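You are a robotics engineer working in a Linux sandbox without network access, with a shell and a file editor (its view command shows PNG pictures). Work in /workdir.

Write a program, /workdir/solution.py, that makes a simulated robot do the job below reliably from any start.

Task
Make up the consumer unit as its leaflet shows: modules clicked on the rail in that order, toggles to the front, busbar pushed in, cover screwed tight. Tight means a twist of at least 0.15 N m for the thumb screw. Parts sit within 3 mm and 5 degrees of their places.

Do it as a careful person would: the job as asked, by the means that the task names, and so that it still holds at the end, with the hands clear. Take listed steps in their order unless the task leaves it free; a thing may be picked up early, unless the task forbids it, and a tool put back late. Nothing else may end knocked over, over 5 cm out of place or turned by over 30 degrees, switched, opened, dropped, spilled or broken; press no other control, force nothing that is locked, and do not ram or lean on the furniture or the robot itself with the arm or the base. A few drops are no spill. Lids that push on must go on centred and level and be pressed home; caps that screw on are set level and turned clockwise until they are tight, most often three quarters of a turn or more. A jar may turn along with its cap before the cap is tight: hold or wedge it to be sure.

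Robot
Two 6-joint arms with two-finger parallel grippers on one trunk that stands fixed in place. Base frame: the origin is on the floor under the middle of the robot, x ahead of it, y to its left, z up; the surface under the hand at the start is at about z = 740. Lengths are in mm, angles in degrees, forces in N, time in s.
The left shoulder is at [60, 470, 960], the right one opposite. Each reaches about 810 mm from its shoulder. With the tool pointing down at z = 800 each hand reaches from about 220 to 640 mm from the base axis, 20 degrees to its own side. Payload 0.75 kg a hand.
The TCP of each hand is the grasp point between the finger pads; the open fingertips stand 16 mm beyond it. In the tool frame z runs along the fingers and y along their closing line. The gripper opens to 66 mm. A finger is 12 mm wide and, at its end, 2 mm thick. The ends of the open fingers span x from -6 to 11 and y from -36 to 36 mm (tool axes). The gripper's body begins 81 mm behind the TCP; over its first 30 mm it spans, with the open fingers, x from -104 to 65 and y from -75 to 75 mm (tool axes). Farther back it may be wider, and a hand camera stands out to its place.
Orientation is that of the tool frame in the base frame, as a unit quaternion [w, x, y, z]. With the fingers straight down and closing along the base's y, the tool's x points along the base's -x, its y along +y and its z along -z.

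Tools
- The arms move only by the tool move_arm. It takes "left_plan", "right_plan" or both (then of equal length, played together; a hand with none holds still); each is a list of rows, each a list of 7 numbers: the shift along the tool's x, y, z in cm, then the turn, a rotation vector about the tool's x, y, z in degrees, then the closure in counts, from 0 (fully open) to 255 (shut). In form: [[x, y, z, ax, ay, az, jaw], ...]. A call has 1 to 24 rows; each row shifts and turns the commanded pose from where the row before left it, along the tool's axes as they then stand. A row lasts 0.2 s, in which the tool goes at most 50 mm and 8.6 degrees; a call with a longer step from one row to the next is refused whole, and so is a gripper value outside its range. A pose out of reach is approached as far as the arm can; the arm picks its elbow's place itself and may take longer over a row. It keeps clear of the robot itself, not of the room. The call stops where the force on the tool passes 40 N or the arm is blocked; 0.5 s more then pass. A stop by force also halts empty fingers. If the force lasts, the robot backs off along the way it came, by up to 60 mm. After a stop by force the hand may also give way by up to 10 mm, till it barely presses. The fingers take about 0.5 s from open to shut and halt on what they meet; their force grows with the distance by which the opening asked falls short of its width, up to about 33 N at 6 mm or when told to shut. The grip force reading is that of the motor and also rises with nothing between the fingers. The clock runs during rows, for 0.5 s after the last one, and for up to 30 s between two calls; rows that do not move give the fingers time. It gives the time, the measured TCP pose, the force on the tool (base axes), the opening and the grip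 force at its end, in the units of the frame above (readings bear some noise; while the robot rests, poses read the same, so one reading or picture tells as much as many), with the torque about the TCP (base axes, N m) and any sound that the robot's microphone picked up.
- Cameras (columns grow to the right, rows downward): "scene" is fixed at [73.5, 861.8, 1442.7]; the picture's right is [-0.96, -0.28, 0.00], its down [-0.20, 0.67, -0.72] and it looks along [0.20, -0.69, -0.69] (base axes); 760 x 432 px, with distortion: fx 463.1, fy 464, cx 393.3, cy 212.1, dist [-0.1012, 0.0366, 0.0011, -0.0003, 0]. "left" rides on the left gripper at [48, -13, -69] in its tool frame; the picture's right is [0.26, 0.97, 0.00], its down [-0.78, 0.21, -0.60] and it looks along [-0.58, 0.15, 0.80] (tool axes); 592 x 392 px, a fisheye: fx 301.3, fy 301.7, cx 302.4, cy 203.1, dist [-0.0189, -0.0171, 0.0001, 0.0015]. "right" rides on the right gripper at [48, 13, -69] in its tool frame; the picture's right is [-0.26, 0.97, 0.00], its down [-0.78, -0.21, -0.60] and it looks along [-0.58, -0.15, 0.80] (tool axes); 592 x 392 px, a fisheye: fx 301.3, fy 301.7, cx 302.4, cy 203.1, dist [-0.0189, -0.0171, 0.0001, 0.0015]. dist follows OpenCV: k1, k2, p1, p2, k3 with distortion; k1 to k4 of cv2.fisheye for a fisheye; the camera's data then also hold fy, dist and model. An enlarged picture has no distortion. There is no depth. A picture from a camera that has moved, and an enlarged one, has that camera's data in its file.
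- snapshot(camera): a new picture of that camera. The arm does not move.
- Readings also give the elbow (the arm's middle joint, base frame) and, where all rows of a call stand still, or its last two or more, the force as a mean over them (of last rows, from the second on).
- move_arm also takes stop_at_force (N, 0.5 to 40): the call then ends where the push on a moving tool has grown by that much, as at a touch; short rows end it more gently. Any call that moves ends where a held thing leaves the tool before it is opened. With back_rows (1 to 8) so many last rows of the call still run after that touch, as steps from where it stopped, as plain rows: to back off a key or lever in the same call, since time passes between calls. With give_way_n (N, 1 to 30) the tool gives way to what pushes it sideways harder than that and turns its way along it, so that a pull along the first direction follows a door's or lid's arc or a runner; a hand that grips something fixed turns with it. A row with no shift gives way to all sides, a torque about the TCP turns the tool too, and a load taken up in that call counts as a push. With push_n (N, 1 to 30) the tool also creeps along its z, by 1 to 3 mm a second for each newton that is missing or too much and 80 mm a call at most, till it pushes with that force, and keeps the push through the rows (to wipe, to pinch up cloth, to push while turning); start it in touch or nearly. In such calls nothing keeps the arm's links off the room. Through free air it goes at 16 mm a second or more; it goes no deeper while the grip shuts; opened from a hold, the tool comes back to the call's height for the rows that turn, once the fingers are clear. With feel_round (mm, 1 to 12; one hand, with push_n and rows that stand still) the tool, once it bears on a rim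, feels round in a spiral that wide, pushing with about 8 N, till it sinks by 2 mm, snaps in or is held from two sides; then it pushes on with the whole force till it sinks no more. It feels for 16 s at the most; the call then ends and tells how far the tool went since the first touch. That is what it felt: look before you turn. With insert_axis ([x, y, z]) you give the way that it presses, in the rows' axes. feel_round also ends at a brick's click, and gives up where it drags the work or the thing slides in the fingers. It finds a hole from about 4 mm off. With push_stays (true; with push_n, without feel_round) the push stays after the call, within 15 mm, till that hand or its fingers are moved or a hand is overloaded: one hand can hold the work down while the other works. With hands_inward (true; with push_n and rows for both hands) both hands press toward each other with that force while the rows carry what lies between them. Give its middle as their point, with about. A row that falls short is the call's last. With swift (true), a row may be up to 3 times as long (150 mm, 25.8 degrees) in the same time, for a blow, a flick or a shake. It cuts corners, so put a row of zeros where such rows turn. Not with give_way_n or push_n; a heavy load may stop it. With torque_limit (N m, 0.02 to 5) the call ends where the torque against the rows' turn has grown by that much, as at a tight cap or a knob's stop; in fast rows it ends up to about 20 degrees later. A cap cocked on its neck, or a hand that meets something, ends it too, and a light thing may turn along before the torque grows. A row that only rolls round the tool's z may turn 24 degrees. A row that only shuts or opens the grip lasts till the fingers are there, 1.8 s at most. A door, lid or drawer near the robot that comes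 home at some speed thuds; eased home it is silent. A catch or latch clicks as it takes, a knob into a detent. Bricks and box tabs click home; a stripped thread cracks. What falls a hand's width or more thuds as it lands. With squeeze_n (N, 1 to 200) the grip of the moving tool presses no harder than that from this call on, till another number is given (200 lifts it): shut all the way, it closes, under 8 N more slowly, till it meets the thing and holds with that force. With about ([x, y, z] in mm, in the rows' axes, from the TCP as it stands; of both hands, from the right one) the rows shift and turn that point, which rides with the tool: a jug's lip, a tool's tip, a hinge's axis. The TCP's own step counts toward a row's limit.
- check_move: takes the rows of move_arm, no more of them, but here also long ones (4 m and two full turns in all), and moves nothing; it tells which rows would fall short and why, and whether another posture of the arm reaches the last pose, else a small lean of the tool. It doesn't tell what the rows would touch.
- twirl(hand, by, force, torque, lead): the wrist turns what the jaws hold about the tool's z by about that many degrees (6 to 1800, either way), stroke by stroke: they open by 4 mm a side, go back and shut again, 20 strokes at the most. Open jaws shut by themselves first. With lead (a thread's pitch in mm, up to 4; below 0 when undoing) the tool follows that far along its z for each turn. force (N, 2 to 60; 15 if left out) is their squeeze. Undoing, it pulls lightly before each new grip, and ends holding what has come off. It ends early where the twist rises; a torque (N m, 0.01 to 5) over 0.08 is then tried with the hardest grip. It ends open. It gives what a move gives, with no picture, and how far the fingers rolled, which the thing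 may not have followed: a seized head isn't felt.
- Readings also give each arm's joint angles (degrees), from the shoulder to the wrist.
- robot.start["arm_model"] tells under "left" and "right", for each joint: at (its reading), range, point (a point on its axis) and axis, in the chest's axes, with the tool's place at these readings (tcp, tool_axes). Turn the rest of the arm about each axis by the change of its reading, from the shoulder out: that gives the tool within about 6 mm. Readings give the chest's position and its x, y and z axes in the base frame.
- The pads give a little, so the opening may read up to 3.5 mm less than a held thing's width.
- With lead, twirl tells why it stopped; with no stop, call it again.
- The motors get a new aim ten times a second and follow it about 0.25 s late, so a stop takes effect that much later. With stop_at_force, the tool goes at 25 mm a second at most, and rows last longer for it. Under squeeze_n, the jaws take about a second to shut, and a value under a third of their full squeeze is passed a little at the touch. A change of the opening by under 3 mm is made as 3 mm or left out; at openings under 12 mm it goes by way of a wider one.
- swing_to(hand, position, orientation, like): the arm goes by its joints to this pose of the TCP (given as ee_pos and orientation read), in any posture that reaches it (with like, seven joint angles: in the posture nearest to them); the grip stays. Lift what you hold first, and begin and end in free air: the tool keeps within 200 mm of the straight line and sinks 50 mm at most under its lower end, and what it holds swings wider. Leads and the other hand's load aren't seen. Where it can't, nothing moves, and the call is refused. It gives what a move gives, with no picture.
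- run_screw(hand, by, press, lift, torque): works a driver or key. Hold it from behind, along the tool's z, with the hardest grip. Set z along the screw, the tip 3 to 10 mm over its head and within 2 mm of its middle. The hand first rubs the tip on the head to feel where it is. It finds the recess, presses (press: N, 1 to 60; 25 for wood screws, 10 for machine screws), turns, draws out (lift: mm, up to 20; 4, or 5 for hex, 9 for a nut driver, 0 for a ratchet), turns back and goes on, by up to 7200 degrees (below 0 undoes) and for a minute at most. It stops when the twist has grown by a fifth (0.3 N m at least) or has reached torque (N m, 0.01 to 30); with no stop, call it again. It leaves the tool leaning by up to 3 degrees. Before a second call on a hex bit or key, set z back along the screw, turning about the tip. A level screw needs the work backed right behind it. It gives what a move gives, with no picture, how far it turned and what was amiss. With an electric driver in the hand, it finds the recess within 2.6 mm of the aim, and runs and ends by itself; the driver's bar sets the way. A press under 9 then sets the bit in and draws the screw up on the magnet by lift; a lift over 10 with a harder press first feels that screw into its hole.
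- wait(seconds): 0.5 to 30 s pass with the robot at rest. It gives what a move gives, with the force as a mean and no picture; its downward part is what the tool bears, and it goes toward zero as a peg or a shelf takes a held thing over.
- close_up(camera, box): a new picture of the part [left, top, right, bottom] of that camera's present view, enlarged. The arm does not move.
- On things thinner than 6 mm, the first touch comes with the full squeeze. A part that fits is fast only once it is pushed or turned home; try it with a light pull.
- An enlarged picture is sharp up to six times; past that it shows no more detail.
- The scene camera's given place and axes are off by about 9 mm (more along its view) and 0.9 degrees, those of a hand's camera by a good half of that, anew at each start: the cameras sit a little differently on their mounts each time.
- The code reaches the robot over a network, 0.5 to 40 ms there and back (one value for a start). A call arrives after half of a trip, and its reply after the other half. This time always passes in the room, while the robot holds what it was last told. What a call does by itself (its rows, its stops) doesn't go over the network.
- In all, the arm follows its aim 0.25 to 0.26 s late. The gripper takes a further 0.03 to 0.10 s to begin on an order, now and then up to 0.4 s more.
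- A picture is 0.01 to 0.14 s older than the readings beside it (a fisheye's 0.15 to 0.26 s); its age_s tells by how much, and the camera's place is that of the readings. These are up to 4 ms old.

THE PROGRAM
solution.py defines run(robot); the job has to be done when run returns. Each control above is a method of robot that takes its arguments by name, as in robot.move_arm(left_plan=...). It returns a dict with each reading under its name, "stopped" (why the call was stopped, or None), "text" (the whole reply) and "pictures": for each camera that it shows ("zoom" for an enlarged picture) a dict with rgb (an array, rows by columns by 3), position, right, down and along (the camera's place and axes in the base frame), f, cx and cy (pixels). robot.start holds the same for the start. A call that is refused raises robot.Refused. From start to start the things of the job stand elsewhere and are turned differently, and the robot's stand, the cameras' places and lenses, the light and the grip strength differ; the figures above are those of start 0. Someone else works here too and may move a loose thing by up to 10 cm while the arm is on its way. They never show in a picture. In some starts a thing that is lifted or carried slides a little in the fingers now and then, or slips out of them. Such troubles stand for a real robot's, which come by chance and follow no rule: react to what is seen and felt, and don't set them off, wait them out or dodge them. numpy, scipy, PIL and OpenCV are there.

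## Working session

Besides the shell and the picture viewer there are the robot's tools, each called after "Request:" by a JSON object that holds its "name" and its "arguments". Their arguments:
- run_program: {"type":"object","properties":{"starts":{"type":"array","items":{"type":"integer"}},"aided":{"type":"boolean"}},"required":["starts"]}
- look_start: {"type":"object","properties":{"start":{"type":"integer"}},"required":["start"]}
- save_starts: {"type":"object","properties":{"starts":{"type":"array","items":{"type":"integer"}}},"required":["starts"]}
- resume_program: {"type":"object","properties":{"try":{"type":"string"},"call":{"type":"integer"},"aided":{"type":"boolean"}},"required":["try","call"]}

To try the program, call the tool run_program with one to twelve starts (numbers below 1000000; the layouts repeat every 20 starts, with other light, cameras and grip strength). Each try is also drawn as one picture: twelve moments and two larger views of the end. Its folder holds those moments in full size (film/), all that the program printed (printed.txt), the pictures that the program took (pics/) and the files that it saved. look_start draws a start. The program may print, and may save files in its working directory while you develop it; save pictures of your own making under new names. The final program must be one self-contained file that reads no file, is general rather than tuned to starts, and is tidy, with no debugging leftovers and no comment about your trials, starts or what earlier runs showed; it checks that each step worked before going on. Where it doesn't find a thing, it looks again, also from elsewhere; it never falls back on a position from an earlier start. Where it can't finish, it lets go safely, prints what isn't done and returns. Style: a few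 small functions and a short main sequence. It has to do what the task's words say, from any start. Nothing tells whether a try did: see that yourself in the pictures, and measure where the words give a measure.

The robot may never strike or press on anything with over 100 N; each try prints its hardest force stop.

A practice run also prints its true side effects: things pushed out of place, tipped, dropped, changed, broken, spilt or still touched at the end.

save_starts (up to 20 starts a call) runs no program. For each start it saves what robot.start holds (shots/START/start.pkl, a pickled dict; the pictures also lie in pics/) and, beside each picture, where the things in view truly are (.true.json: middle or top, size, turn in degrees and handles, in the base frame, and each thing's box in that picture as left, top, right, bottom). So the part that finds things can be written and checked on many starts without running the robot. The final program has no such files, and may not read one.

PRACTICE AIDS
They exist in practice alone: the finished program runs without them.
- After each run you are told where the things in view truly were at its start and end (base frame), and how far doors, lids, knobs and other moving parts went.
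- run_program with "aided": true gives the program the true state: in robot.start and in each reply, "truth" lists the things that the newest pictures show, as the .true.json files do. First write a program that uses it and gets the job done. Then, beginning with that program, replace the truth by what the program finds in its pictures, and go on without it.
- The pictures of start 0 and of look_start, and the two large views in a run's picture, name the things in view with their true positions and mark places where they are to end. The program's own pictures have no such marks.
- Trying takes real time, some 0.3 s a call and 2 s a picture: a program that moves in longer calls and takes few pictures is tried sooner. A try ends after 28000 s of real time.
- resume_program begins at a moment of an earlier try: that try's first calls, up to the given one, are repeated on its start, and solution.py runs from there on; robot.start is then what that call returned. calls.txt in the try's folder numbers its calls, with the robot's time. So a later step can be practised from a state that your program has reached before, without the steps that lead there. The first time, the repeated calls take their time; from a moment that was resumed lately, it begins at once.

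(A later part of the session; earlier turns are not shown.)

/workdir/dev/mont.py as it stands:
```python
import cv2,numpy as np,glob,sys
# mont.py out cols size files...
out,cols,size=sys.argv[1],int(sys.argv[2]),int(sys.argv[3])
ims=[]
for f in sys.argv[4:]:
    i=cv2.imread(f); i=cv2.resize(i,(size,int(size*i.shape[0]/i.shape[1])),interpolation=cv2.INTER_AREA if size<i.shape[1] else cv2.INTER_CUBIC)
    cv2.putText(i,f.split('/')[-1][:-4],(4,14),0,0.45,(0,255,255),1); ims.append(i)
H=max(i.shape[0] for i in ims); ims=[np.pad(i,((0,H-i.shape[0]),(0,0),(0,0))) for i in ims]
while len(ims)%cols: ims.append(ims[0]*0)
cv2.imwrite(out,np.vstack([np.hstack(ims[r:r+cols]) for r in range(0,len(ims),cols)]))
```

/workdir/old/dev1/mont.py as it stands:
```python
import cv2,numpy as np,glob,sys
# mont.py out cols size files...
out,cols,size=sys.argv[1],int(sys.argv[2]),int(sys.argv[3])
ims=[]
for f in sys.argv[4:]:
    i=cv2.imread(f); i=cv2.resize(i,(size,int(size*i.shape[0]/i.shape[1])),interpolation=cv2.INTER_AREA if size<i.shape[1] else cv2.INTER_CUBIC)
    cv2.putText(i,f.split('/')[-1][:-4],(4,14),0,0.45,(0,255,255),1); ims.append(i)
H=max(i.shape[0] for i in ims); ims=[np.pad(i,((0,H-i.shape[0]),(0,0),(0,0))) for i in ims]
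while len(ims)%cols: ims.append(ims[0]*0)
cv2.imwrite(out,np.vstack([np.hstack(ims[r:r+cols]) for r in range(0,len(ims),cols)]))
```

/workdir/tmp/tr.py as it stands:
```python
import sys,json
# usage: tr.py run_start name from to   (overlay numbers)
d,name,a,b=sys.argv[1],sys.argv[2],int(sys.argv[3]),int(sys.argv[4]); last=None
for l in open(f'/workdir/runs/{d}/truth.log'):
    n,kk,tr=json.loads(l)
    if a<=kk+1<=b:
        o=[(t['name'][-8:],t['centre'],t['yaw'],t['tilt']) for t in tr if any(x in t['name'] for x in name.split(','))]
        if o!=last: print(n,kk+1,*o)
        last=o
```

```bash
cd /workdir/runs; for s in 37 25 20; do echo "=== $s"; awk '/CHECKPOINT 9 /,/CHECKPOINT 10 /' 038_start$s/dev.log | cut -c1-200 | head -90; done
```

```text
=== 37
CHECKPOINT 9 call 336
STEP 9 click the blank module on
TAKE blank right [ 472.65 -116.3   750.65   -0.      0.    -89.58] tool z [-0. -0. -1.] (44.8, 62, 0, True) t 636.7
  refind blank 0.77 [ 0.44  2.   -0.97  0.67  0.06 -0.1 ] 77
  settled [ 0.3   0.63 -1.22  0.12 -0.08  0.06]
  held blank 0.92 [ 0.84 -0.11 -0.67  0.43  0.51  0.05] w 43.9 78
  grip vs plan [-0.85  0.36 -2.5  -0.43  0.63  0.05]
 put down [ 180.   -123.      0.71    0.     -0.    -90.  ] 10.519134744348403
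 bear 3 [0 0 0] [ 0.75 -0.32  2.92  0.11 -0.02 -0.26] [-3.1, -5.6, 11.5]  667.8
TAKE blank left [272.87  53.57 750.65   0.     0.   179.98] tool z [-0.  0. -1.] (44.8, 62, 0, True) t 672.2
  refind blank 0.81 [-0.43  0.71 -3.49  0.24 -0.06  0.2 ] 79
  settled [ 0.48  0.32  0.1   0.03 -0.03 -0.02]
  held blank 0.81 [-0.15  0.36 -0.11 -0.37 -0.25 -0.35] w 43.9 80
  grip vs plan [-0.41 -0.07  1.37  0.37 -0.25 -0.35]
  held blank 0.79 [ 2.68  0.34  0.38  0.12  1.16 -0.1 ] w 43.9 81
  refind unit 0.92 [-0.85  0.2  -1.09 -0.05  0.11 -0.05] 82
 off [ 6.95 -1.63 88.78  0.08 -1.11  0.08]
  held blank 0.78 [-0.92 -0.6   2.43  0.6  -0.58  0.36] w 43.9 83
  refind unit 0.90 [ 0.21 -0.3   0.72 -0.01 -0.09  0.06] 84
 off [ 4.89  4.1  26.99  0.92  0.2  -0.4 ]
  held blank 0.84 [-0.67 -0.45  2.02  0.11  0.37  0.  ] w 43.9 85
  refind unit 0.88 [ 0.56  0.23  0.16  0.02 -0.04  0.03] 86
 off [ 0.01  0.96 11.27 -0.04 -0.83 -0.03]
 bear 3 [-1.5  2.2  2. ] [-0.75  0.52  3.7  -0.33 -0.45  0.14] [-1.9, -1.8, 12.5]  707.6
 bear 3 [-1.5   2.91  2.  ] [-1.12  0.21  2.24 -0.58 -0.19  0.15] [-11.0, 8.6, 9.7]  708.9
 bear 3 [-1.5   4.41  2.  ] [-0.77  0.13  2.03 -0.76 -0.19 -0.05] [-13.1, 8.4, 10.1]  710.3
 bear 3 [-1.5   5.91  2.  ] [-1.06  0.51  1.92 -0.84 -0.11 -0.04] [-7.8, 2.8, 12.2]  712.0
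 press 8 [-0.68  1.71 -0.27 -0.44 -0.33  0.16] [6.2, -10.1, 15.2] snap
CHECKPOINT 10 call 380
=== 25
CHECKPOINT 9 call 366
STEP 9 click the blank module on
TAKE blank right [ 452.51 -184.36  748.45    0.     -0.    -89.05] tool z [ 0.  0. -1.] (44.8, 62, 0, True) t 662.6
  refind blank 0.80 [ 0.14  0.9  -0.76  0.73  0.26  0.07] 79
  settled [ 0.43  0.08  0.19  0.21 -0.26  0.06]
  held blank 0.93 [ 0.65  0.42  1.13 -0.01  0.79  0.33] w 43.7 80
  grip vs plan [-0.35  0.41  1.6   0.01  1.19  0.33]
 put down [ 220.  -123.     0.7    0.    -0.   -90. ] 10.558781072481487
 bear 3 [0 0 0] [ 1.34 -0.24 -1.58 -0.03 -0.48  0.01] [-3.8, -8.6, 6.2]  695.9
 bear 3 [ 0  0 -3] [ 0.07 -0.21 -1.6  -0.02 -0.21  0.3 ] [2.7, 5.8, 14.8]  696.8
TAKE blank left [ 254.29  -55.96  748.45    0.     -0.   -179.17] tool z [-0. -0. -1.] (44.8, 62, 0, True) t 700.8
  refind blank 0.82 [ 5.36  2.86 -1.79  0.07 -0.03  0.44] 81
  settled [ 0.2  -0.72 -0.08 -0.21 -0.16  0.03]
  held blank 0.83 [ 1.    0.17 -2.14 -0.09  0.82 -0.12] w 43.7 82
  grip vs plan [-0.61  0.07 -2.67  0.09  0.67 -0.12]
  held blank 0.92 [-0.18  0.07  0.97 -0.03 -0.55  0.06] w 43.7 83
  refind unit 0.92 [-0.9  -0.28 -1.06  0.02  0.12 -0.11] 84
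 off [ 4.69 -1.01 91.59 -0.22  0.12 -0.42]
  held blank 0.89 [-0.05 -0.1   0.17 -0.02  0.04 -0.11] w 43.7 85
  refind unit 0.91 [ 0.55 -0.17  0.99 -0.07 -0.04  0.07] 86
 off [ 5.23  2.73 29.62 -0.05 -0.1   0.34]
  held blank 0.88 [ 0.03  0.01  0.01 -0.15  0.05 -0.09] w 43.7 87
  refind unit 0.89 [ 0.43  0.3   0.06  0.04 -0.09  0.05] 88
 off [-0.88  1.68 13.86 -0.26 -0.29  0.19]
 bear 3 [-1.5  2.2  2. ] [-0.17  1.94  3.03 -0.13 -0.18  0.22] [4.3, -7.3, 13.8]  734.1
 bear 3 [-1.5  -1.06  2.  ] [-0.51  1.16  1.85  0.17 -0.14  0.21] [11.9, -16.2, 0.7]  735.4
 press 8 [-0.67  1.38  1.86  0.27 -0.08  0.21] [-2.6, -0.2, 15.0] 
 press 12 [-0.65  1.29  1.86  0.26 -0.07  0.2 ] [-9.3, 7.9, 16.5] 
 press 16 [-1.74  0.46 -2.4  -0.03  0.33  0.2 ] [-2.3, -1.7, 18.8] snap
CHECKPOINT 10 call 411
=== 20
CHECKPOINT 9 call 391
STEP 9 click the blank module on
TAKE blank right [ 404.94 -189.68  746.81   -0.     -0.    -91.48] tool z [ 0. -0. -1.] (44.8, 62, 0, True) t 759.6
  refind blank 0.80 [-1.88  1.76  0.64  0.59  0.1   0.1 ] 80
  settled [-0.3  -0.4  -1.    0.06  0.07 -0.02]
  held blank 0.94 [-0.03 -0.26 -0.96  0.4   0.63  0.11] w 43.7 81
  grip vs plan [ 1.65  0.18 -2.6  -0.4   0.53  0.11]
 put down [180.   17.    0.7   0.    0.  -90. ] 10.53934513254717
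 bear 3 [0 0 0] [ 0.63 -2.9  -0.13 -0.36 -0.45  0.31] [-11.8, -16.6, 6.7]  790.3
 bear 3 [ 0  0 -3] [-0.06 -2.27 -0.12 -0.28 -0.26  0.31] [6.4, 10.7, 15.3]  791.7
TAKE blank left [346.52 -18.4  746.81   0.    -0.   179.42] tool z [-0. -0. -1.] (44.8, 62, 0, True) t 795.7
  refind blank 0.81 [-0.41 -0.24  0.47 -0.05  0.17  0.24] 82
  settled [ 1.42  0.88  0.12 -0.01  0.05  0.31]
  held blank 0.80 [ 1.55  0.1  -1.69 -0.07  0.54  0.26] w 43.7 83
  grip vs plan [-2.04  0.01 -1.26  0.07  0.44  0.26]
  held blank 0.87 [-0.22 -0.11  1.53  0.1  -0.6   0.03] w 43.7 84
  refind unit 0.87 [ 0.25  0.38 -1.32  0.08  0.07  0.04] 85
 off [ 7.14 -2.56 89.44  0.37  0.24 -0.76]
  held blank 0.84 [-0.02 -0.07 -0.03  0.06 -0.05  0.03] w 43.7 86
  refind unit 0.83 [-0.41  0.23  0.17 -0.04 -0.06  0.01] 87
 off [ 4.78  4.47 28.75  0.15 -0.21  0.29]
  held blank 0.84 [ 0.12  0.08  0.01 -0.09  0.15 -0.07] w 43.7 88
  refind unit 0.84 [ 0.19 -0.66  0.95 -0.05 -0.01 -0.02] 89
 off [-0.45  2.2  14.69  0.11 -0.62  0.27]
 bear 3 [-1.5  2.2  2. ] [-0.72  0.17  2.99 -0.22 -0.01  0.12] [0.3, -2.4, 11.0]  839.0
 press 8 [-0.02  0.88  2.26 -0.   -0.08  0.12] [3.5, -7.9, 15.2] 
 press 12 [-0.46  0.9   1.51  0.08 -0.01  0.04] [1.6, -6.5, 17.2] 
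 press 16 [-1.31  0.32 -1.65 -0.1   0.26  0.04] [5.8, -10.8, 19.3] snap
CHECKPOINT 10 call 435
```

```bash
cd /workdir/runs; for s in 37 25; do echo "=== $s"; awk '/STEP 10 /,/STEP 11 /' 038_start$s/dev.log | cut -c1-180 | head -110; done
```

```text
=== 37
STEP 10 push the busbar in
TAKE busbar left [509.11 264.25 750.65   0.    -0.   -89.17] tool z [ 0.  0. -1.] (13.5, 42, 0.0, True) t 717.0
  refind busbar 0.94 [ 2.42 -0.78  0.8   0.1   0.36 -0.17] 87
  settled [-0.42  0.35 -0.66  0.1   0.18 -0.03]
TROUBLE the fingers missed the busbar part 732.5
TAKE busbar left [511.53 263.48 751.44   0.1    0.36 -89.34] tool z [-0.01  0.   -1.  ] (13.5, 42, 0.0, True) t 737.8
  refind busbar 0.92 [-5.05 -0.57 -0.28  0.05  0.19 -3.49] 88
  settled [-0.23  0.25 -0.42  0.11  0.18 -0.11]
TROUBLE the fingers missed the busbar part 746.5
found unit 0.8 0.90 [365.91 233.14 750.65  -0.    -0.   -89.53]
found cover 0.8 0.96 [373.56 517.29 750.65  -0.     0.   -89.45]
found busbar 0.8 0.96 [498.36 264.67 750.65   0.    -0.   -92.88]
found screw 0.8 0.94 [ 511.66  107.28  752.65    0.      0.   -109.91]
found screw 0.8 0.93 [510.82 160.01 752.65   0.     0.   166.53]
TAKE busbar left [498.36 264.67 750.65   0.    -0.   -92.88] tool z [ 0.  0. -1.] (13.5, 42, 0.0, True) t 775.0
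  refind busbar 0.95 [ 0.49  1.67  0.34  0.11 -0.39  0.11] 89
  settled [-0.23  0.3  -0.86  0.12 -0.06 -0.19]
TROUBLE the fingers missed the busbar part 805.0
TAKE busbar left [498.85 266.34 750.99   0.11  -0.38 -92.77] tool z [ 0.01  0.   -1.  ] (13.5, 42, 0.0, True) t 810.3
  refind busbar 0.94 [-6.46 -0.47 -0.09 -0.11 -0.09  2.04] 90
  settled [ 1.15 -0.05  1.01  0.1  -0.19 -0.15]
  held busbar 0.94 [ 0.41  0.16 -0.89 -0.05  1.88 -1.04] w 12.9 91
  grip vs plan [ 0.1   0.03 -1.75  0.05  2.05 -1.04]
  held busbar 0.95 [-0.26 -0.01 -0.48  0.09 -1.53  0.12] w 12.9 92
  refind unit 0.84 [ 0.86  2.43 -0.56  0.18 -0.21  0.24] 93
 off [ 1.01  1.98 74.82  0.36  1.26 -0.58]
  held busbar 0.96 [ 0.19  0.04 -0.02  0.06  0.67  0.04] w 12.9 94
  refind unit 0.78 [ 0.73 -0.82  0.78 -0.03 -0.19  0.08] 95
 off [ 0.87 -0.4  33.29 -0.03 -0.7  -0.31]
  held busbar 0.93 [-0.22 -0.12 -0.29  0.08 -0.87  0.29] w 12.9 96
  refind unit 0.79 [-0.39  0.44 -0.73  0.01  0.18 -0.01] 97
 off [-1.69  0.06 12.98  0.28  1.08 -0.05]
 bear 2 [0 0 0] [-0.97 -0.19  1.57  0.12 -0.09  0.08] [-1.3, -0.9, 13.9] snap 840.7
  held busbar 0.94 [-0.06  0.    0.15  0.12 -0.21  0.22] w 12.9 98
  refind unit 0.79 [ 0.5  -0.36  0.67 -0.15 -0.09 -0.02] 99
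 off [-1.61 -1.71  0.45  0.07  0.33 -0.2 ]
 bear 2 [0 0 0] [-0.68 -0.83  0.68 -0.05  0.24 -0.19] [1.5, 0.2, 8.9] snap 849.7
  held busbar 0.93 [-0.13 -0.13 -0.26  0.32 -0.62  0.17] w 12.9 100
  refind unit 0.79 [0.35 0.46 0.31 0.02 0.01 0.2 ] 101
 off [-0.95 -2.06  0.72  0.37  0.91 -0.64]
  refind unit 0.79 [-0.88  0.1  -2.06  0.44 -0.03 -0.13] 102
  refind busbar 0.91 [ 0.14  1.26 -1.56 -0.24 -0.73  0.92] 103
 bar [ -2.36 -20.32   0.62   0.94   0.29   0.36]
 push 2 -4 0.0 reached -3.9 [-7.6, 8.5, 2.7]
 push 8 0 0.0 reached 0.6 [-12.7, 8.4, 2.4]
  refind unit 0.81 [ 0.75 -1.    1.2  -0.15 -0.13 -0.1 ] 104
  refind busbar 0.80 [  0.86 -22.01   1.6   -0.58   0.34   0.07] 105
 bar [18.78 -0.06  0.54 -0.47 -0.42  0.17]
TROUBLE the busbar did not go in 881.5
found unit 0.8 0.85 [365.34 234.03 750.65  -0.    -0.   -89.52]
found cover 0.8 0.94 [374.91 517.56 750.65  -0.    -0.   -89.32]
found busbar 0.8 0.90 [333.1  217.96 780.44   0.37   1.6  -89.48]
found screw 0.8 0.92 [ 512.85  107.46  752.65    0.     -0.   -113.52]
found screw 0.8 0.91 [511.92 160.01 752.65   0.    -0.   166.63]
  refind unit 0.81 [ 1.34  2.39 -1.09  0.41 -0.35  0.44] 106
  refind busbar 0.88 [ 0.48  1.86 -0.6   0.91 -1.09  0.6 ] 107
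 bar [-2.16 -0.18  0.61 -0.84  0.87  0.22]
 push 2 -4 0.0 reached -1.4 [0.7, -3.6, 4.7]
 push 8 0 0.0 reached 0.9 [-14.5, 9.3, 2.7]
  refind unit 0.80 [ 0.94 -1.7   0.67 -0.05 -0.09 -0.17] 108
  refind busbar 0.77 [ 0.46 16.25  1.12  0.22  0.32 -0.  ] 109
 bar [-19.99  -0.15   0.38  -0.4    0.27   0.16]
TROUBLE the busbar did not go in 944.2
TROUBLE no way to grip the busbar part was found 951.3
found unit 0.8 0.89 [366.14 233.4  750.65  -0.    -0.   -89.37]
found cover 0.8 0.94 [375.07 517.16 750.65   0.     0.   -89.41]
found busbar 0.8 0.96 [333.76 217.42 782.79  -0.04  -1.52 -89.46]
found screw 0.8 0.93 [ 510.52  159.6   752.65    0.      0.   -143.74]
found screw 0.8 0.93 [ 510.71  105.94  752.65    0.      0.   -144.65]
  refind unit 0.80 [ 0.89  2.64 -1.33  0.36 -0.38  0.22] 110
  refind busbar 0.92 [ 0.13  1.07  0.04 -0.84  0.23  0.21] 111
 bar [-1.16 -0.17  3.84  0.89 -1.25 -0.08]
 push 2 -4 0.0 reached -2.5 [-5.6, 5.3, 2.3]
 push 8 0 0.0 reached 0.9 [-14.6, 9.4, 3.3]
  refind unit 0.80 [ 1.15 -1.6   0.64 -0.04 -0.07 -0.11] 112
  refind busbar 0.76 [  1.24 -22.07   0.87   0.06   0.71   0.14] 113
 bar [19.4  -0.11  0.36 -0.78  0.12  0.24]
TROUBLE the busbar did not go in 1014.4
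FAILED push the busbar in
=== 25
STEP 10 push the busbar in
TAKE busbar left [493.59 199.18 749.17   0.12  -8.17 -88.91] tool z [ 0.14  0.   -0.99] (13.5, 42, 0.0, True) t 743.4
  refind busbar 0.89 [-1.4  -0.96 -0.49 -0.27  5.37  0.03] 89
  settled [ 0.49  0.43 -1.86 -0.06 -0.07 -0.15]
TROUBLE the fingers missed the busbar part 759.6
TAKE busbar left [492.19 198.22 748.68  -0.15  -2.8  -88.87] tool z [ 0.05 -0.   -1.  ] (13.5, 42, 0.0, True) t 764.9
  refind busbar 0.91 [-1.63 -0.87 -0.54  0.05  0.2  -1.72] 90
  settled [ 0.16 -0.01 -1.54  0.05  0.16 -0.2 ]
TROUBLE the fingers missed the busbar part 773.5
found unit 0.8 0.88 [346.95 167.2  748.45   0.    -0.   -89.05]
found cover 0.8 0.95 [352.62 451.36 748.45  -0.    -0.   -88.95]
found busbar 0.8 0.98 [484.2  197.59 748.45   0.     0.   -90.38]
found screw 0.8 0.91 [493.98  40.14 750.45   0.    -0.   145.55]
found screw 0.8 0.90 [492.65  94.53 750.45   0.     0.    72.22]
TAKE busbar left [484.2  197.59 748.45   0.     0.   -90.38] tool z [-0.  0. -1.] (13.5, 42, 0.0, True) t 801.8
  refind busbar 0.95 [ 2.46  0.44  1.77 -0.31 -0.1  -0.18] 91
  settled [ 0.54 -0.19 -0.38 -0.13 -0.17  0.1 ]
TROUBLE the fingers missed the busbar part 829.7
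TAKE busbar left [486.66 198.03 750.23  -0.31  -0.1  -90.56] tool z [ 0.   -0.01 -1.  ] (13.5, 42, 0.0, True) t 835.5
  refind busbar 0.93 [-3.72 -0.67 -0.51 -0.22  0.05  2.29] 92
  settled [ 0.42 -0.08 -0.64 -0.16 -0.18 -0.2 ]
TROUBLE the fingers missed the busbar part 844.0
found unit 0.8 0.89 [346.63 167.07 748.45  -0.    -0.   -88.96]
found cover 0.8 0.95 [353.16 451.65 748.45  -0.     0.   -89.09]
found busbar 0.8 0.97 [477.21 196.87 748.45  -0.    -0.   -88.66]
found screw 0.8 0.89 [494.13  41.86 750.45   0.    -0.   149.6 ]
found screw 0.8 0.89 [ 492.88   95.28  750.45    0.     -0.   -106.43]
TAKE busbar left [477.21 196.87 748.45  -0.    -0.   -88.66] tool z [ 0. -0. -1.] (13.5, 42, 0.0, True) t 871.4
  refind busbar 0.92 [0.12 0.12 1.09 0.03 0.46 0.27] 93
  settled [-1.18 -0.16  0.18 -0.01  0.4   0.28]
  held busbar 0.89 [-0.24  0.18 -1.07  0.67  0.17  0.61] w 13.0 94
  grip vs plan [ 0.13 -0.29 -2.03  0.67 -0.54  0.62]
  held busbar 0.90 [ 0.01 -0.04  0.22  0.22 -0.21 -0.02] w 13.0 95
  refind unit 0.81 [0.39 0.79 0.42 0.14 0.05 0.01] 96
 off [-0.7   2.27 72.34  0.4  -0.03 -0.18]
  held busbar 0.94 [ 0.25 -0.05 -0.37  0.12  0.07 -0.11] w 12.7 97
  refind unit 0.80 [ 0.71 -0.26  0.81 -0.09 -0.09 -0.1 ] 98
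 off [ 0.38 -0.28 36.54  0.28 -0.05  0.45]
  held busbar 0.92 [ 0.   -0.01  0.12 -0.44  0.1   0.04] w 12.7 99
  refind unit 0.81 [-0.12 -0.25  0.47  0.01  0.02  0.08] 100
 off [-0.11 -1.07 12.57  0.41 -0.09 -0.14]
 bear 2 [0 0 0] [-0.42 -1.28  0.68 -0.28  0.26 -0.23] [0.9, -0.2, 4.8] snap 920.9
  held busbar 0.89 [ 0.01  0.04 -0.14 -0.09  0.08 -0.15] w 12.7 101
  refind unit 0.84 [-0.41  1.64 -0.82  0.1   0.07  0.2 ] 102
 off [ 1.4  -1.32  1.94 -0.2   0.19 -0.3 ]
 bear 2 [0 0 0] [ 1.05 -0.51  1.7   0.07 -0.17 -0.25] [3.6, -3.1, 7.6] snap 931.9
  held busbar 0.90 [-0.01  0.01  0.09 -0.09 -0.07 -0.09] w 12.7 103
  refind unit 0.82 [ 1.05 -1.2   0.61 -0.12 -0.09  0.05] 104
 off [ 0.34 -2.05  1.19  0.05 -0.18 -0.19]
  refind unit 0.85 [-1.02  1.32 -2.05  0.18 -0.14 -0.07] 105
  refind busbar 0.90 [-1.23  1.12 -2.27  0.12 -0.07  0.03] 106
 bar [ -0.11 -21.63   0.78  -0.03  -0.11   0.03]
 push 2 -4 0.0 reached -3.2 [-6.4, 10.6, 3.8]
 push 8 0 0.0 reached 0.0 [-15.7, 11.3, 3.0]
  refind unit 0.85 [ 0.53 -0.8   0.69 -0.09 -0.05 -0.15] 107
  refind busbar 0.88 [ 0.15 -1.27  0.66  1.12  0.55 -0.06] 108
 bar [ 0.49 -0.32 -0.03 -0.58  1.22  0.08]
CHECKPOINT 11 call 529
STEP 11 put the cover on
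```

```bash
cd /workdir/runs; grep -n "" 038_start37/calls.log | awk '$2>716 && $2<810' | cut -c1-220 | head -40; python3 ../dev/mont.py /workdir/tmp/m.png 3 520 038_start37/ov/087* 038_start37/ov/088* 038_start37/ov/091* 038_start37/ov/103* 038_start37/ov/105* 038_start37/ov/109*
```

```text
297:380 717.0 move_arm {'left_plan': 4} [379.2, 155.1, 859.8] F [-2.0, 1.1, -8.3] M [-0.24, -0.18, 0.05] w 61.9 0.1 
298:381 722.5 move_arm {'left_plan': 24} [465.4, 252.1, 864.7] F [-14.3, 6.7, -0.1] M [-0.1, -0.29, -0.01] w 41.8 0.0 
299:382 725.7 move_arm {'left_plan': 13} [503.8, 296.3, 854.5] F [3.3, -0.9, 5.2] M [0.19, 0.29, -0.01] w 41.8 0.1 
300:384 728.8 move_arm {'left_plan': 12} [505.0, 257.2, 791.2] F [4.8, -2.2, 4.8] M [0.08, 0.33, 0.06] w 41.8 0.0 
301:385 730.2 move_arm {'left_plan': 4} [504.4, 255.4, 773.8] F [-9.1, 4.9, 4.2] M [0.14, 0.27, -0.01] w 41.8 0.1 
302:386 731.1 move_arm {'left_plan': 2} [504.0, 254.5, 769.5] F [-0.1, -0.1, 3.5] M [0.05, -0.03, -0.07] w 41.8 0.1 
303:387 732.5 move_arm {'left_plan': 3} [503.8, 254.3, 769.2] F [-3.9, 3.5, 5.5] M [0.04, -0.08, -0.04] w 23.1 30.9 
304:388 733.4 move_arm {'left_plan': 2} [503.8, 254.1, 769.2] F [-1.6, 2.9, -0.1] M [-0.05, -0.32, -0.04] w 23.0 31.2 
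305:389 734.3 move_arm {'left_plan': 2} [503.7, 253.8, 769.3] F [-5.9, 3.6, -1.2] M [-0.09, -0.3, -0.05] w 23.0 31.0 
306:390 735.7 move_arm {'left_plan': 3} [503.7, 253.8, 769.4] F [0.5, -0.3, -1.0] M [0.03, 0.18, 0.06] w 42.0 0.0 
307:391 737.8 move_arm {'left_plan': 8} [504.1, 252.9, 853.0] F [-0.3, 1.6, -7.5] M [-0.16, -0.26, 0.03] w 42.0 0.0 
308:392 739.7 move_arm {'left_plan': 6} [505.1, 293.9, 856.1] F [3.6, -2.1, 5.2] M [0.19, 0.24, -0.01] w 42.0 0.0 
309:394 742.5 move_arm {'left_plan': 10} [500.8, 275.4, 791.3] F [3.5, -1.3, 4.1] M [0.09, 0.25, 0.0] w 42.0 0.0 
310:395 744.2 move_arm {'left_plan': 6} [499.1, 272.4, 774.0] F [5.2, -0.7, 4.4] M [0.17, 0.27, -0.07] w 42.0 0.0 
311:396 745.2 move_arm {'left_plan': 2} [498.6, 271.9, 769.2] F [3.9, -1.3, 4.4] M [0.2, 0.25, -0.09] w 42.0 0.0 
312:397 746.5 move_arm {'left_plan': 3} [499.3, 271.9, 769.0] F [8.7, -3.0, 9.1] M [0.06, 0.31, 0.02] w 22.8 31.2 
313:398 747.5 move_arm {'left_plan': 2} [499.5, 271.6, 769.0] F [8.0, -3.0, 1.8] M [0.04, 0.3, 0.0] w 22.8 30.9 
314:399 748.4 move_arm {'left_plan': 2} [499.6, 271.6, 769.1] F [7.6, -3.2, 0.4] M [0.07, 0.33, -0.03] w 22.8 31.5 
315:400 749.7 move_arm {'left_plan': 3} [499.9, 270.9, 769.0] F [8.2, -2.5, 0.2] M [0.05, 0.3, 0.04] w 41.8 0.1 
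316:401 751.9 move_arm {'left_plan': 8} [499.1, 270.8, 851.5] F [-1.2, 0.9, -8.3] M [-0.06, -0.32, 0.0] w 41.8 0.0 
317:402 755.1 move_arm {'left_plan': 13} [373.9, 521.8, 1038.2] F [-0.4, -1.1, -8.4] M [-0.08, -0.3, -0.02] w 65.8 0.0 
318:404 756.9 move_arm {'left_plan': 6} [380.0, 441.6, 1068.8] F [1.1, 0.9, -6.5] M [0.14, 0.18, 0.02] w 65.8 0.1 
319:406 759.5 move_arm {'left_plan': 10} [418.5, 230.5, 1057.8] F [-11.8, 12.1, -7.4] M [-0.25, -0.15, -0.12] w 65.8 0.2 
320:408 761.6 move_arm {'left_plan': 7} [420.9, 127.0, 1023.6] F [-8.6, 10.2, -2.5] M [0.15, 0.06, 0.0] w 65.8 0.1 
321:410 766.2 move_arm {'left_plan': 20} [274.8, 517.3, 1046.7] F [10.7, 0.6, 4.2] M [0.09, -0.22, 0.03] w 65.8 0.2 
322:411 769.1 move_arm {'right_plan': 11} [429.8, -233.4, 1010.1] F [-13.5, -6.5, -3.8] M [-0.15, 0.14, 0.13] w 66.0 0.0 
323:413 771.1 move_arm {'right_plan': 7} [333.2, -151.9, 997.2] F [12.9, 10.0, 2.0] M [-0.14, 0.38, 0.1] w 66.0 0.2 
324:415 773.0 move_arm {'right_plan': 6} [419.9, -116.4, 991.0] F [-13.1, -9.3, -1.8] M [-0.25, 0.22, 0.14] w 66.0 0.1 
325:417 775.0 move_arm {'right_plan': 7} [368.8, -68.9, 1021.2] F [-12.8, -11.6, -5.8] M [0.26, -0.25, -0.19] w 66.0 0.0 
326:419 792.3 move_arm {'right_plan': 14} [272.2, -379.7, 1046.8] F [9.1, 4.8, 3.6] M [0.23, -0.36, -0.05] w 66.0 0.1 
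327:420 797.7 move_arm {'left_plan': 24} [490.2, 241.1, 853.6] F [3.9, -0.9, 4.9] M [0.08, 0.3, -0.01] w 41.8 0.1 
328:422 800.9 move_arm {'left_plan': 12} [492.0, 280.4, 790.9] F [3.6, -1.5, 4.4] M [0.08, 0.32, 0.07] w 41.8 0.1 
329:423 802.7 move_arm {'left_plan': 6} [490.4, 281.9, 773.5] F [3.9, -2.3, 3.9] M [0.09, 0.31, 0.06] w 41.8 0.0 
330:424 803.6 move_arm {'left_plan': 2} [491.5, 283.2, 768.6] F [3.3, -3.1, 5.2] M [0.06, 0.28, 0.06] w 41.8 0.1 
331:425 805.0 move_arm {'left_plan': 3} [491.7, 283.6, 768.8] F [3.1, -3.0, 7.8] M [0.18, 0.1, -0.02] w 18.0 30.7 
332:426 805.9 move_arm {'left_plan': 2} [491.6, 283.5, 768.7] F [6.6, -3.5, -0.3] M [0.17, -0.08, 0.01] w 18.0 30.9 
333:427 806.8 move_arm {'left_plan': 2} [491.6, 283.5, 768.8] F [6.7, -3.8, -0.8] M [0.11, 0.03, -0.02] w 18.0 31.2 
334:428 808.2 move_arm {'left_plan': 3} [491.6, 283.4, 768.9] F [1.3, -0.2, -1.8] M [0.01, -0.1, -0.06] w 42.2 0.1 
```

View /workdir/tmp/m.png

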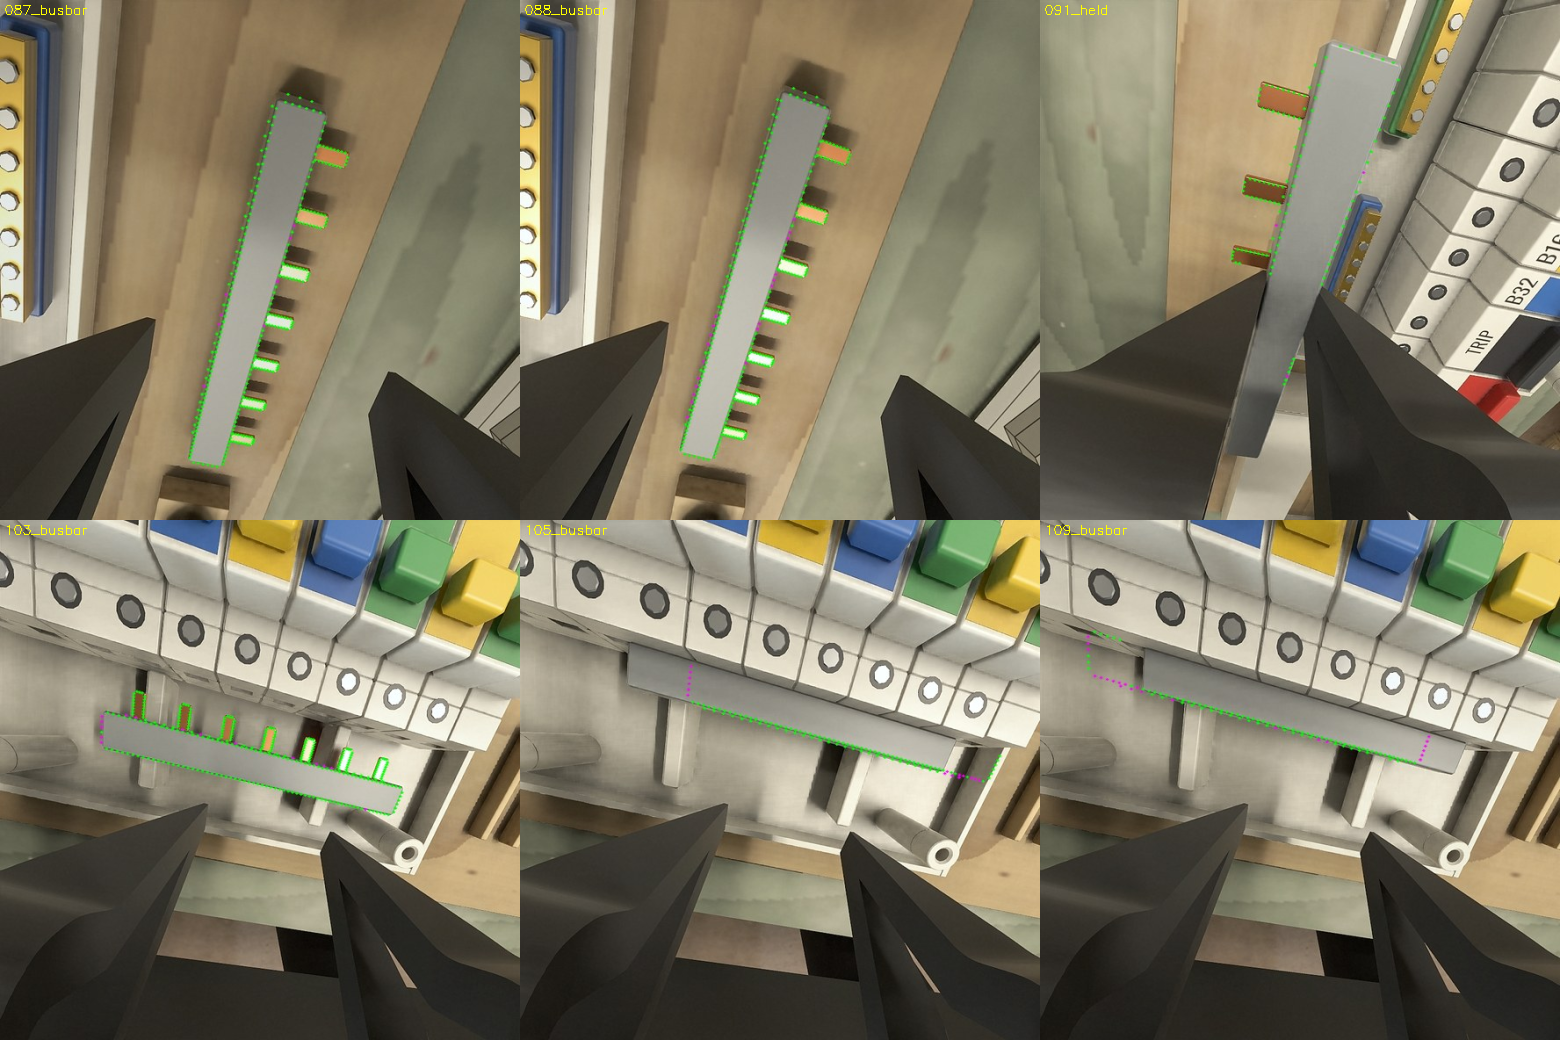

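```bash
cd /workdir/runs; for s in 24 39; do echo "=== $s"; awk '/STEP 11 /,/STEP 14 /' 038_start$s/dev.log | cut -c1-170 | head -120; done
```

```text
=== 24
STEP 11 put the cover on
TAKE cover left [302.92 465.63 748.08  -0.     0.   -87.54] tool z [-0. -0. -1.] (11.5, 30, 0, True) t 904.7
  refind cover 0.84 [-2.97 -1.18 -1.48  0.02  0.12 -0.26] 112
  settled [ 0.23 -0.63 -0.3   0.19  0.12 -0.1 ]
  held cover 0.85 [-2.73  1.33  2.01 -1.3  -0.82 -0.13] w 11.5 113
  grip vs plan [-0.02 -1.49 -1.18 -0.93 -1.3  -0.13]
  held cover 0.83 [ 0.95 -0.78 -0.41  0.78  1.09  0.28] w 11.5 114
  refind unit 0.89 [-2.09  1.38 -1.29  0.28  0.16  0.12] 115
 off [-2.32  0.59 82.7  -0.94 -0.02 -0.41]
  held cover 0.83 [ 0.14 -0.1   0.03  0.04  0.09  0.1 ] w 11.5 116
  refind unit 0.84 [ 1.02 -1.65  1.09 -0.19 -0.13  0.25] 117
 off [-1.24 -1.31 50.83 -0.49  0.19 -0.62]
  held cover 0.82 [-0.06  0.06 -0.04 -0.16 -0.1   0.05] w 11.5 118
  refind unit 0.83 [-0.72  0.33 -0.79 -0.15  0.09 -0.4 ] 119
 off [ 0.01  1.05 30.78  0.3   0.4   0.47]
  held cover 0.84 [-0.   -0.06 -0.05 -0.05  0.1   0.07] w 11.5 120
  refind unit 0.82 [ 0.38 -0.13  0.84  0.03 -0.04 -0.02] 121
 off [ 0.45  0.41 23.55 -0.    0.07  0.04]
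 bear 0 [ 0  0 12] [ 2.4   0.21 15.6  -0.14 -0.25 -0.33] [1.7, -1.3, 2.8] popsnapsnap 946.3
 bear 0 [ 0  0 12] [ 1.85  0.2  14.02  0.26 -0.35 -0.29] [-8.7, 4.7, -3.3] popsnapsnap 948.9
 bear 0 [ 0  0 12] [ 0.37 -0.15 13.87 -0.11 -0.2  -0.45] [10.2, -5.5, -8.9] popsnapsnap 951.2
 bear 0 [0 0 6] [ 1.29 -0.26  9.9   0.05 -0.3  -0.51] [1.5, -1.1, 3.0] popsnapsnap 953.1
  held cover 0.84 [ 0.25  0.13  0.64 -0.01  0.13 -0.04] w 11.8 122
  refind unit 0.83 [ 0.55 -0.22 -0.52 -0.02 -0.05  0.06] 123
 off [ 1.21 -1.05  9.7  -0.13 -0.28 -0.5 ]
 bear 2 [ 0  0 -2] [ 0.37  0.45 -0.47  0.25 -0.18  0.22] [-3.2, 2.6, 7.4] popsnapsnap 960.8
  refind cover 0.91 [-1.66  0.5  -0.8  -0.01  0.58  0.46] 124
 cover [-0.55 -1.65 -0.8  -0.58  0.    0.46]
CHECKPOINT 12 call 509
STEP 12 start the right screw
TAKE screw left [456.93  59.14 750.08   0.    -0.   -44.17] tool z [ 0.  0. -1.] (22.6, 36, 0.0, np.True_) t 964.4
  refind screw 0.87 [-0.58  1.07  1.82  0.3   0.13  0.98] 125
  settled [-0.95 -0.35 -1.11  0.15  0.06 -0.03]
  held screw 0.87 [-0.21  0.16  0.33 -0.39 -0.12 -0.42] w 21.4 126
  grip vs plan [-0.65  0.04 -2.26 -0.39  0.17 -0.42]
  held screw 0.89 [-0.02  0.09 -0.05 -0.29 -0.06 -0.16] w 21.4 127
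  refind unit 0.87 [ 3.46 -0.51  0.65  0.05 -0.06 -0.04] 128
 off [-2.26 -1.69 42.28  0.45  0.4   0.19]
  held screw 0.88 [ 0.02  0.09  0.07 -0.21  0.07  0.02] w 21.4 129
  refind unit 0.84 [-0.52 -0.62  0.95 -0.03  0.04 -0.12] 130
 off [ 0.45  0.8  22.54  0.57  0.19  0.01]
 bear 2 [0 9 2] [ 1.47  9.19  7.31 -0.16 -0.4   0.15] [0.5, -0.2, 18.0] popsnapsnap 989.7
 bear 2 [0.   0.   0.31] [-0.87 -0.67  1.72 -0.02  0.23 -0.21] [0.1, -2.9, 16.6] popsnapsnap 995.4
 sunk 5.6
  refind unit 0.88 [-0.17  0.76 -0.72  0.01  0.12  0.34] 131
  refind screw 0.83 [-1.47  1.53  4.14 -0.22  0.2   1.02] 132
 knob [ 83.42 -73.42  59.14  -0.21  -0.21   1.02]
 stroke 0.101 -96.0 21.4 None popsnapsnap
  twist 0.075
 stroke 0.101 -96.0 21.4 None popsnapsnap
  twist 0.158
CHECKPOINT 13 call 561
STEP 13 start the left screw
TAKE screw left [453.99 111.74 750.08   0.     0.   -39.69] tool z [-0.  0. -1.] (22.6, 36, 0.0, np.True_) t 1038.8
  refind screw 0.88 [-0.88  1.24  0.64 -0.35  0.39  2.46] 133
  settled [-0.99 -0.06 -0.88  0.13  0.08 -0.15]
  held screw 0.85 [-1.43 -0.07 -1.14  1.1   0.34 -0.12] w 21.7 134
  grip vs plan [-2.35 -0.53 -3.21  1.1  -0.3  -0.12]
  held screw 0.88 [ 1.03 -0.22  2.63 -0.71 -0.3  -0.49] w 21.4 135
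  refind unit 0.78 [-0.78 -0.11 -1.15 -0.3  -0.13 -0.08] 136
 off [-0.81  1.48 42.65  0.48  0.4   0.69]
  held screw 0.89 [-0.03  0.19  0.15 -0.42  0.02 -0.31] w 21.4 137
  refind unit 0.78 [ 0.74 -0.    0.31  0.03 -0.19 -0.05] 138
 off [-0.05 -0.25 21.22  0.59  0.04  0.11]
 bear 2 [0 9 2] [ 4.49 11.48  7.46  0.56 -0.96  0.17] [-4.1, 2.5, 22.3] popsnapsnap 1063.2
 bear 2 [0.   0.   0.46] [ 2.36  1.46  3.22  0.19 -0.54  0.02] [0.8, -2.0, 11.2] popsnapsnap 1071.8
 bear 2 [-2.13 -1.31  0.46] [ 2.68  1.53  2.76  0.45 -0.51 -0.37] [7.8, -9.1, 8.5] popsnapsnap 1073.5
 bear 2 [ 1.31 -2.13  0.46] [ 3.01  0.57  2.27  0.51 -0.52 -0.64] [2.2, 1.0, 6.9] popsnapsnap 1075.2
 bear 2 [2.13 1.31 0.46] [ 2.92  0.75  1.04  0.27 -0.22 -0.59] [-5.7, 4.4, 2.3] popsnapsnap 1076.6
 sunk 6.4
  refind unit 0.82 [-1.42  1.58  0.25  0.29  0.01 -0.43] 139
  refind screw 0.45 [-0.65 -1.65 -1.89 -0.11  0.49  0.17] 140
TROUBLE the screw part is not where it was 1081.7
found unit 0.8 0.89 [301.89 187.94 748.08   0.     0.   -88.32]
found screw 0.72 0.74 [ 302.78  269.08  824.53 -110.17    6.61   -0.32]
TROUBLE no way to grip the screw part was found 1111.5
found unit 0.8 0.81 [303.46 187.67 748.08   0.    -0.   -88.29]
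found screw 0.72 0.74 [ 303.67  267.83  823.39 -111.04    5.26 -179.07]
TROUBLE no way to grip the screw part was found 1160.5
TROUBLE no way to grip the screw part was found 1171.6
found unit 0.72 0.75 [303.31 187.9  748.08  -0.     0.   -88.27]
found screw 0.72 0.73 [ 305.5   267.68  822.45 -112.81   13.39   -3.  ]
TROUBLE no way to grip the screw part was found 1200.6
TROUBLE no way to grip the screw part was found 1215.2
found unit 0.8 0.91 [302.8  187.97 748.08   0.    -0.   -88.18]
found screw 0 0.66 [548.66 365.24 760.87  27.98 111.55  61.35]
TROUBLE no way to grip the screw part was found 1244.4
FAILED start the left screw
=== 39
STEP 11 put the cover on
TAKE cover left [295.06 618.46 749.02  -0.     0.   -89.44] tool z [-0. -0. -1.] (11.5, 30, 0, True) t 663.4
  refind cover 0.85 [-0.21  0.04 -0.63  0.12  0.23 -0.14] 100
  settled [ 0.62  0.46  0.07  0.15  0.17 -0.31]
  held cover 0.83 [-1.12  0.88  1.08 -1.19 -0.65 -0.06] w 11.5 101
  grip vs plan [-0.36  0.19 -1.56 -0.96 -1.19 -0.05]
  held cover 0.86 [ 0.72 -0.19 -0.37  0.39  0.68  0.04] w 11.5 102
  refind unit 0.86 [-0.6   0.22 -1.59  0.09  0.36 -0.11] 103
 off [-2.78 -2.54 85.24 -0.4   0.74 -0.19]
  held cover 0.86 [ 0.07  0.1   0.17 -0.01  0.1  -0.01] w 11.5 104
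  refind unit 0.82 [ 0.61 -1.3   0.72  0.01  0.08  0.09] 105
 off [ 0.03  0.96 51.9   0.45 -0.23 -0.32]
  held cover 0.85 [ 0.07  0.02  0.08 -0.03  0.09  0.04] w 11.5 106
  refind unit 0.83 [ 0.02  0.76  0.64 -0.12 -0.11 -0.07] 107
 off [ 0.88  0.44 30.79 -0.2  -0.04  0.12]
  held cover 0.85 [ 0.15 -0.11 -0.11  0.16  0.37  0.05] w 11.5 108
  refind unit 0.81 [-0.3  -0.34  0.25  0.01  0.    0.07] 109
 off [ 0.44 -0.92 24.41 -0.51 -0.18 -0.24]
 bear 0 [ 0  0 12] [-0.05  0.25 13.45  0.38 -0.08 -0.13] [0.1, 1.4, 4.0] popsnapsnap 711.5
 bear 0 [0 0 6] [-0.22  0.4   7.94  0.38 -0.04 -0.12] [1.2, -0.7, 3.2] popsnapsnap 713.5
  held cover 0.86 [ 0.03  0.34  0.73 -0.25 -0.23 -0.08] w 11.5 110
  refind unit 0.81 [ 1.04 -0.97 -0.89 -0.15 -0.1  -0.02] 111
 off [-1.31 -0.82  7.53  0.51  0.34 -0.07]
 bear 2 [ 0  0 -2] [-0.14  2.36  0.75  0.38 -0.04 -0.01] [-3.9, 3.3, 20.8] popsnapsnap 720.1
  refind cover 0.91 [-1.27 -0.04 -0.31 -0.01  0.35 -0.25] 112
 cover [ 0.03 -1.27 -0.31 -0.36 -0.   -0.25]
CHECKPOINT 12 call 408
STEP 12 start the right screw
TAKE screw left [434.96 206.89 751.02  -0.     0.   149.39] tool z [-0. -0. -1.] (22.6, 36, 0.0, np.True_) t 723.7
  refind screw 0.86 [-0.31  1.14  2.59 -0.02  0.29  1.71] 113
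  settled [-0.32  0.14 -0.5   0.19 -0.03 -0.21]
  held screw 0.87 [-1.02  0.07 -0.6  -0.18 -0.1   0.51] w 21.4 114
  grip vs plan [ 1.82 -0.04 -1.61  0.18 -0.19  0.51]
  held screw 0.86 [-0.07 -0.07 -0.12  0.07 -0.28  0.33] w 21.4 115
  refind unit 0.89 [ 2.18  0.2   0.62  0.09 -0.06 -0.09] 116
 off [-1.55 -1.33 41.02  0.14  0.29  0.08]
  held screw 0.88 [-0.01  0.01  0.06  0.02  0.03  0.38] w 21.4 117
  refind unit 0.86 [-0.26 -0.19  0.52  0.12 -0.01  0.02] 118
 off [ 0.44  0.75 22.   -0.05 -0.42 -0.57]
 bear 2 [0 9 2] [ 2.06 11.24  7.74  0.39 -0.44 -0.25] [-2.5, 0.5, 23.2] popsnapsnap 745.1
 bear 2 [0.   0.   0.74] [-0.38 -0.47  2.19 -0.3   0.04  0.26] [-0.6, -0.8, 15.3] popsnapsnap 753.3
 sunk 5.6
  refind unit 0.89 [-0.38 -0.13 -0.38 -0.11  0.04  0.09] 119
  refind screw 0.84 [-1.14  1.11  3.74  0.12 -0.38  0.19] 120
 knob [ 83.87 -73.14  58.74   0.38   0.12   0.19]
 stroke -0.021 -104.0 21.2 None popsnapsnap
 stroke 0.029 -104.0 21.4 None popsnapsnap
CHECKPOINT 13 call 453
STEP 13 start the left screw
TAKE screw left [434.5  260.24 751.02  -0.    -0.   -30.22] tool z [ 0. -0. -1.] (22.6, 36, 0.0, np.True_) t 783.9
  refind screw 0.86 [-0.9   0.9   2.23  0.44  0.13  0.79] 121
  settled [-0.78  0.47 -1.5   0.09  0.18  0.06]
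  held screw 0.88 [-1.84 -0.03 -0.76  0.14 -0.46  0.49] w 21.4 122
  grip vs plan [-2.8  -0.05 -2.66  0.14  0.66  0.49]
  held screw 0.84 [-0.02  0.14  0.2  -0.16  0.08  0.59] w 21.4 123
  refind unit 0.96 [-0.7   0.69  0.18 -0.21  0.06 -0.45] 124
 off [ 2.83  0.66 44.57  0.11  0.36 -0.46]
  held screw 0.84 [ 0.04 -0.08 -0.09  0.05 -0.01  0.4 ] w 21.4 125
  refind unit 0.95 [ 0.82 -0.14  0.13 -0.19 -0.22  0.09] 126
 off [ 0.39 -1.45 22.15 -0.32  0.   -0.24]
 bear 2 [0 9 2] [ 0.44 13.49  7.08  0.84 -0.28 -0.06] [-5.0, 5.5, 29.8] popsnapsnap 806.5
 bear 2 [0.   0.   0.08] [ 0.79  2.28  5.12  0.51 -0.32 -0.31] [-3.0, 0.9, 26.5] popsnapsnap 812.2
 bear 2 [-0.82 -2.36  0.08] [ 1.24  3.32  4.79  0.84 -0.41 -0.14] [7.0, -0.1, 21.2] popsnapsnap 814.1
 bear 2 [ 2.36 -0.82  0.08] [ 1.79  0.31  2.34  0.19 -0.11 -0.82] [0.7, 3.7, 18.9] popsnapsnap 816.1
 bear 2 [0.82 2.36 0.08] [ 1.01 -0.06  1.66 -0.03 -0.03 -0.47] [-12.0, 0.1, 15.9] popsnapsnap 817.4
 sunk 5.4
  refind unit 0.85 [-3.81  0.49 -1.05 -0.02  0.2   0.79] 127
  refind screw 0.43 [ 5.4   5.67 -0.81 -7.66 -4.2  -0.44] 128
TROUBLE the screw part is not where it was 822.1
found unit 0.8 0.84 [286.72 335.45 749.02   0.     0.   -89.39]
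found screw 0 0.70 [384.92 -59.85 759.86 -87.95  -3.95  94.88]
TAKE screw right [384.92 -59.85 759.86 -87.95  -3.95 -85.12] tool z [-0.    0.03 -1.  ] (13.5, 26, 9, False) t 850.2
  refind screw 0.55 [-5.06  2.24  0.38 -2.59 -0.76 -0.18] 129
TROUBLE the screw part is not where it was 881.6
found unit 0.8 0.85 [287.21 336.03 749.02   0.    -0.   -89.15]
found screw 0 0.70 [ 382.2   -59.97  760.52  -88.9    16.48 -111.  ]
TAKE screw left [ 382.2   -59.97  760.52  -75.73   58.11 -180.  ] tool z [ 0.26  0.   -0.97] (13.5, 26, 9, False) t 909.0
  refind screw 0.54 [-1.38  2.1   4.53  4.08  0.06  0.96] 130
TROUBLE the screw part is not where it was 941.8
found unit 0.8 0.87 [285.99 335.57 749.02  -0.     0.   -89.04]
found screw 0 0.67 [375.33 -59.52 757.69 -80.66  -6.07  97.5 ]
TAKE screw right [375.33 -59.52 757.69 -80.66  -6.07 -82.5 ] tool z [-0.02  0.16 -0.99] (13.5, 26, 9, False) t 974.9
  refind screw 0.61 [ 4.62 -3.79  8.84  0.13  0.44 -0.81] 131
  settled [-0.37  0.67 -0.3   0.21 -0.08 -0.04]
TROUBLE the fingers missed the screw part 1021.6
found unit 0.8 0.87 [286.82 335.94 749.02   0.    -0.   -89.61]
found screw 0.72 0.72 [375.89 -58.2  760.37 -74.59  58.67  14.03]
TAKE screw left [375.89 -58.2  760.37 -74.8   58.27 179.56] tool z [ 0.28 -0.   -0.96] (13.5, 26, 9, False) t 1104.3
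  refind screw 0.56 [ 2.13  5.95 -2.06 -3.33 -0.    2.06] 132
  settled [-1.09 -0.18 -1.29  0.03  0.07  0.12]
TROUBLE the fingers missed the screw part 1144.6
TROUBLE no way to grip the screw part was found 1149.6
found unit 0.8 0.89 [287.09 335.92 749.02   0.     0.   -89.58]
found screw 0 0.71 [373.11 -59.09 760.52 -90.03   0.56 -87.41]
TAKE screw right [373.11 -59.09 760.52 -90.03   0.56 -87.41] tool z [-0.  0. -1.] (13.5, 26, 9, False) t 1179.7
  refind screw 0.47 [ 7.19  6.51 -0.56 -0.89  0.    3.52] 133
TROUBLE the screw part is not where it was 1212.4
FAILED start the left screw
```

```bash
cd /workdir/runs; python3 ../dev/mont.py /workdir/tmp/m.png 4 400 038_start24/ov/137* 038_start24/ov/138* 038_start24/ov/139* 038_start24/ov/140* 038_start39/ov/125* 038_start39/ov/126* 038_start39/ov/127* 038_start39/ov/128*; python3 ../tmp/tr.py 038_start24 screw,cover 134 141;  python3 ../tmp/tr.py 038_start39 screw,cover 122 129
```

```text
569 134 ('it cover', [295.0, 178.0, 800.0], -89.0, 0) ('mb screw', [447.0, 102.0, 865.0], -88.0, 4) ('mb screw', [224.0, 93.0, 819.0], 119.0, 0)
571 135 ('it cover', [295.0, 178.0, 800.0], -89.0, 0) ('mb screw', [223.0, 262.0, 860.0], -115.0, 1) ('mb screw', [224.0, 93.0, 819.0], 119.0, 0)
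574 137 ('it cover', [295.0, 178.0, 800.0], -89.0, 0) ('mb screw', [221.0, 261.0, 838.0], -116.0, 1) ('mb screw', [224.0, 93.0, 819.0], 119.0, 0)
592 139 ('it cover', [295.0, 179.0, 800.0], -89.0, 0) ('mb screw', [224.0, 256.0, 819.0], -118.0, 42) ('mb screw', [224.0, 93.0, 819.0], 119.0, 0)
461 122 ('it cover', [293.0, 332.0, 800.0], -90.0, 0) ('mb screw', [438.0, 256.0, 861.0], -90.0, 1) ('mb screw', [220.0, 248.0, 819.0], -151.0, 0)
463 123 ('it cover', [293.0, 332.0, 800.0], -90.0, 0) ('mb screw', [222.0, 414.0, 864.0], -75.0, 0) ('mb screw', [220.0, 248.0, 819.0], -151.0, 0)
466 125 ('it cover', [293.0, 332.0, 800.0], -90.0, 0) ('mb screw', [221.0, 417.0, 841.0], -74.0, 0) ('mb screw', [220.0, 248.0, 819.0], -151.0, 0)
481 127 ('it cover', [290.0, 332.0, 800.0], -90.0, 0) ('mb screw', [226.0, 418.0, 819.0], -80.0, 45) ('mb screw', [220.0, 248.0, 819.0], -151.0, 0)
```

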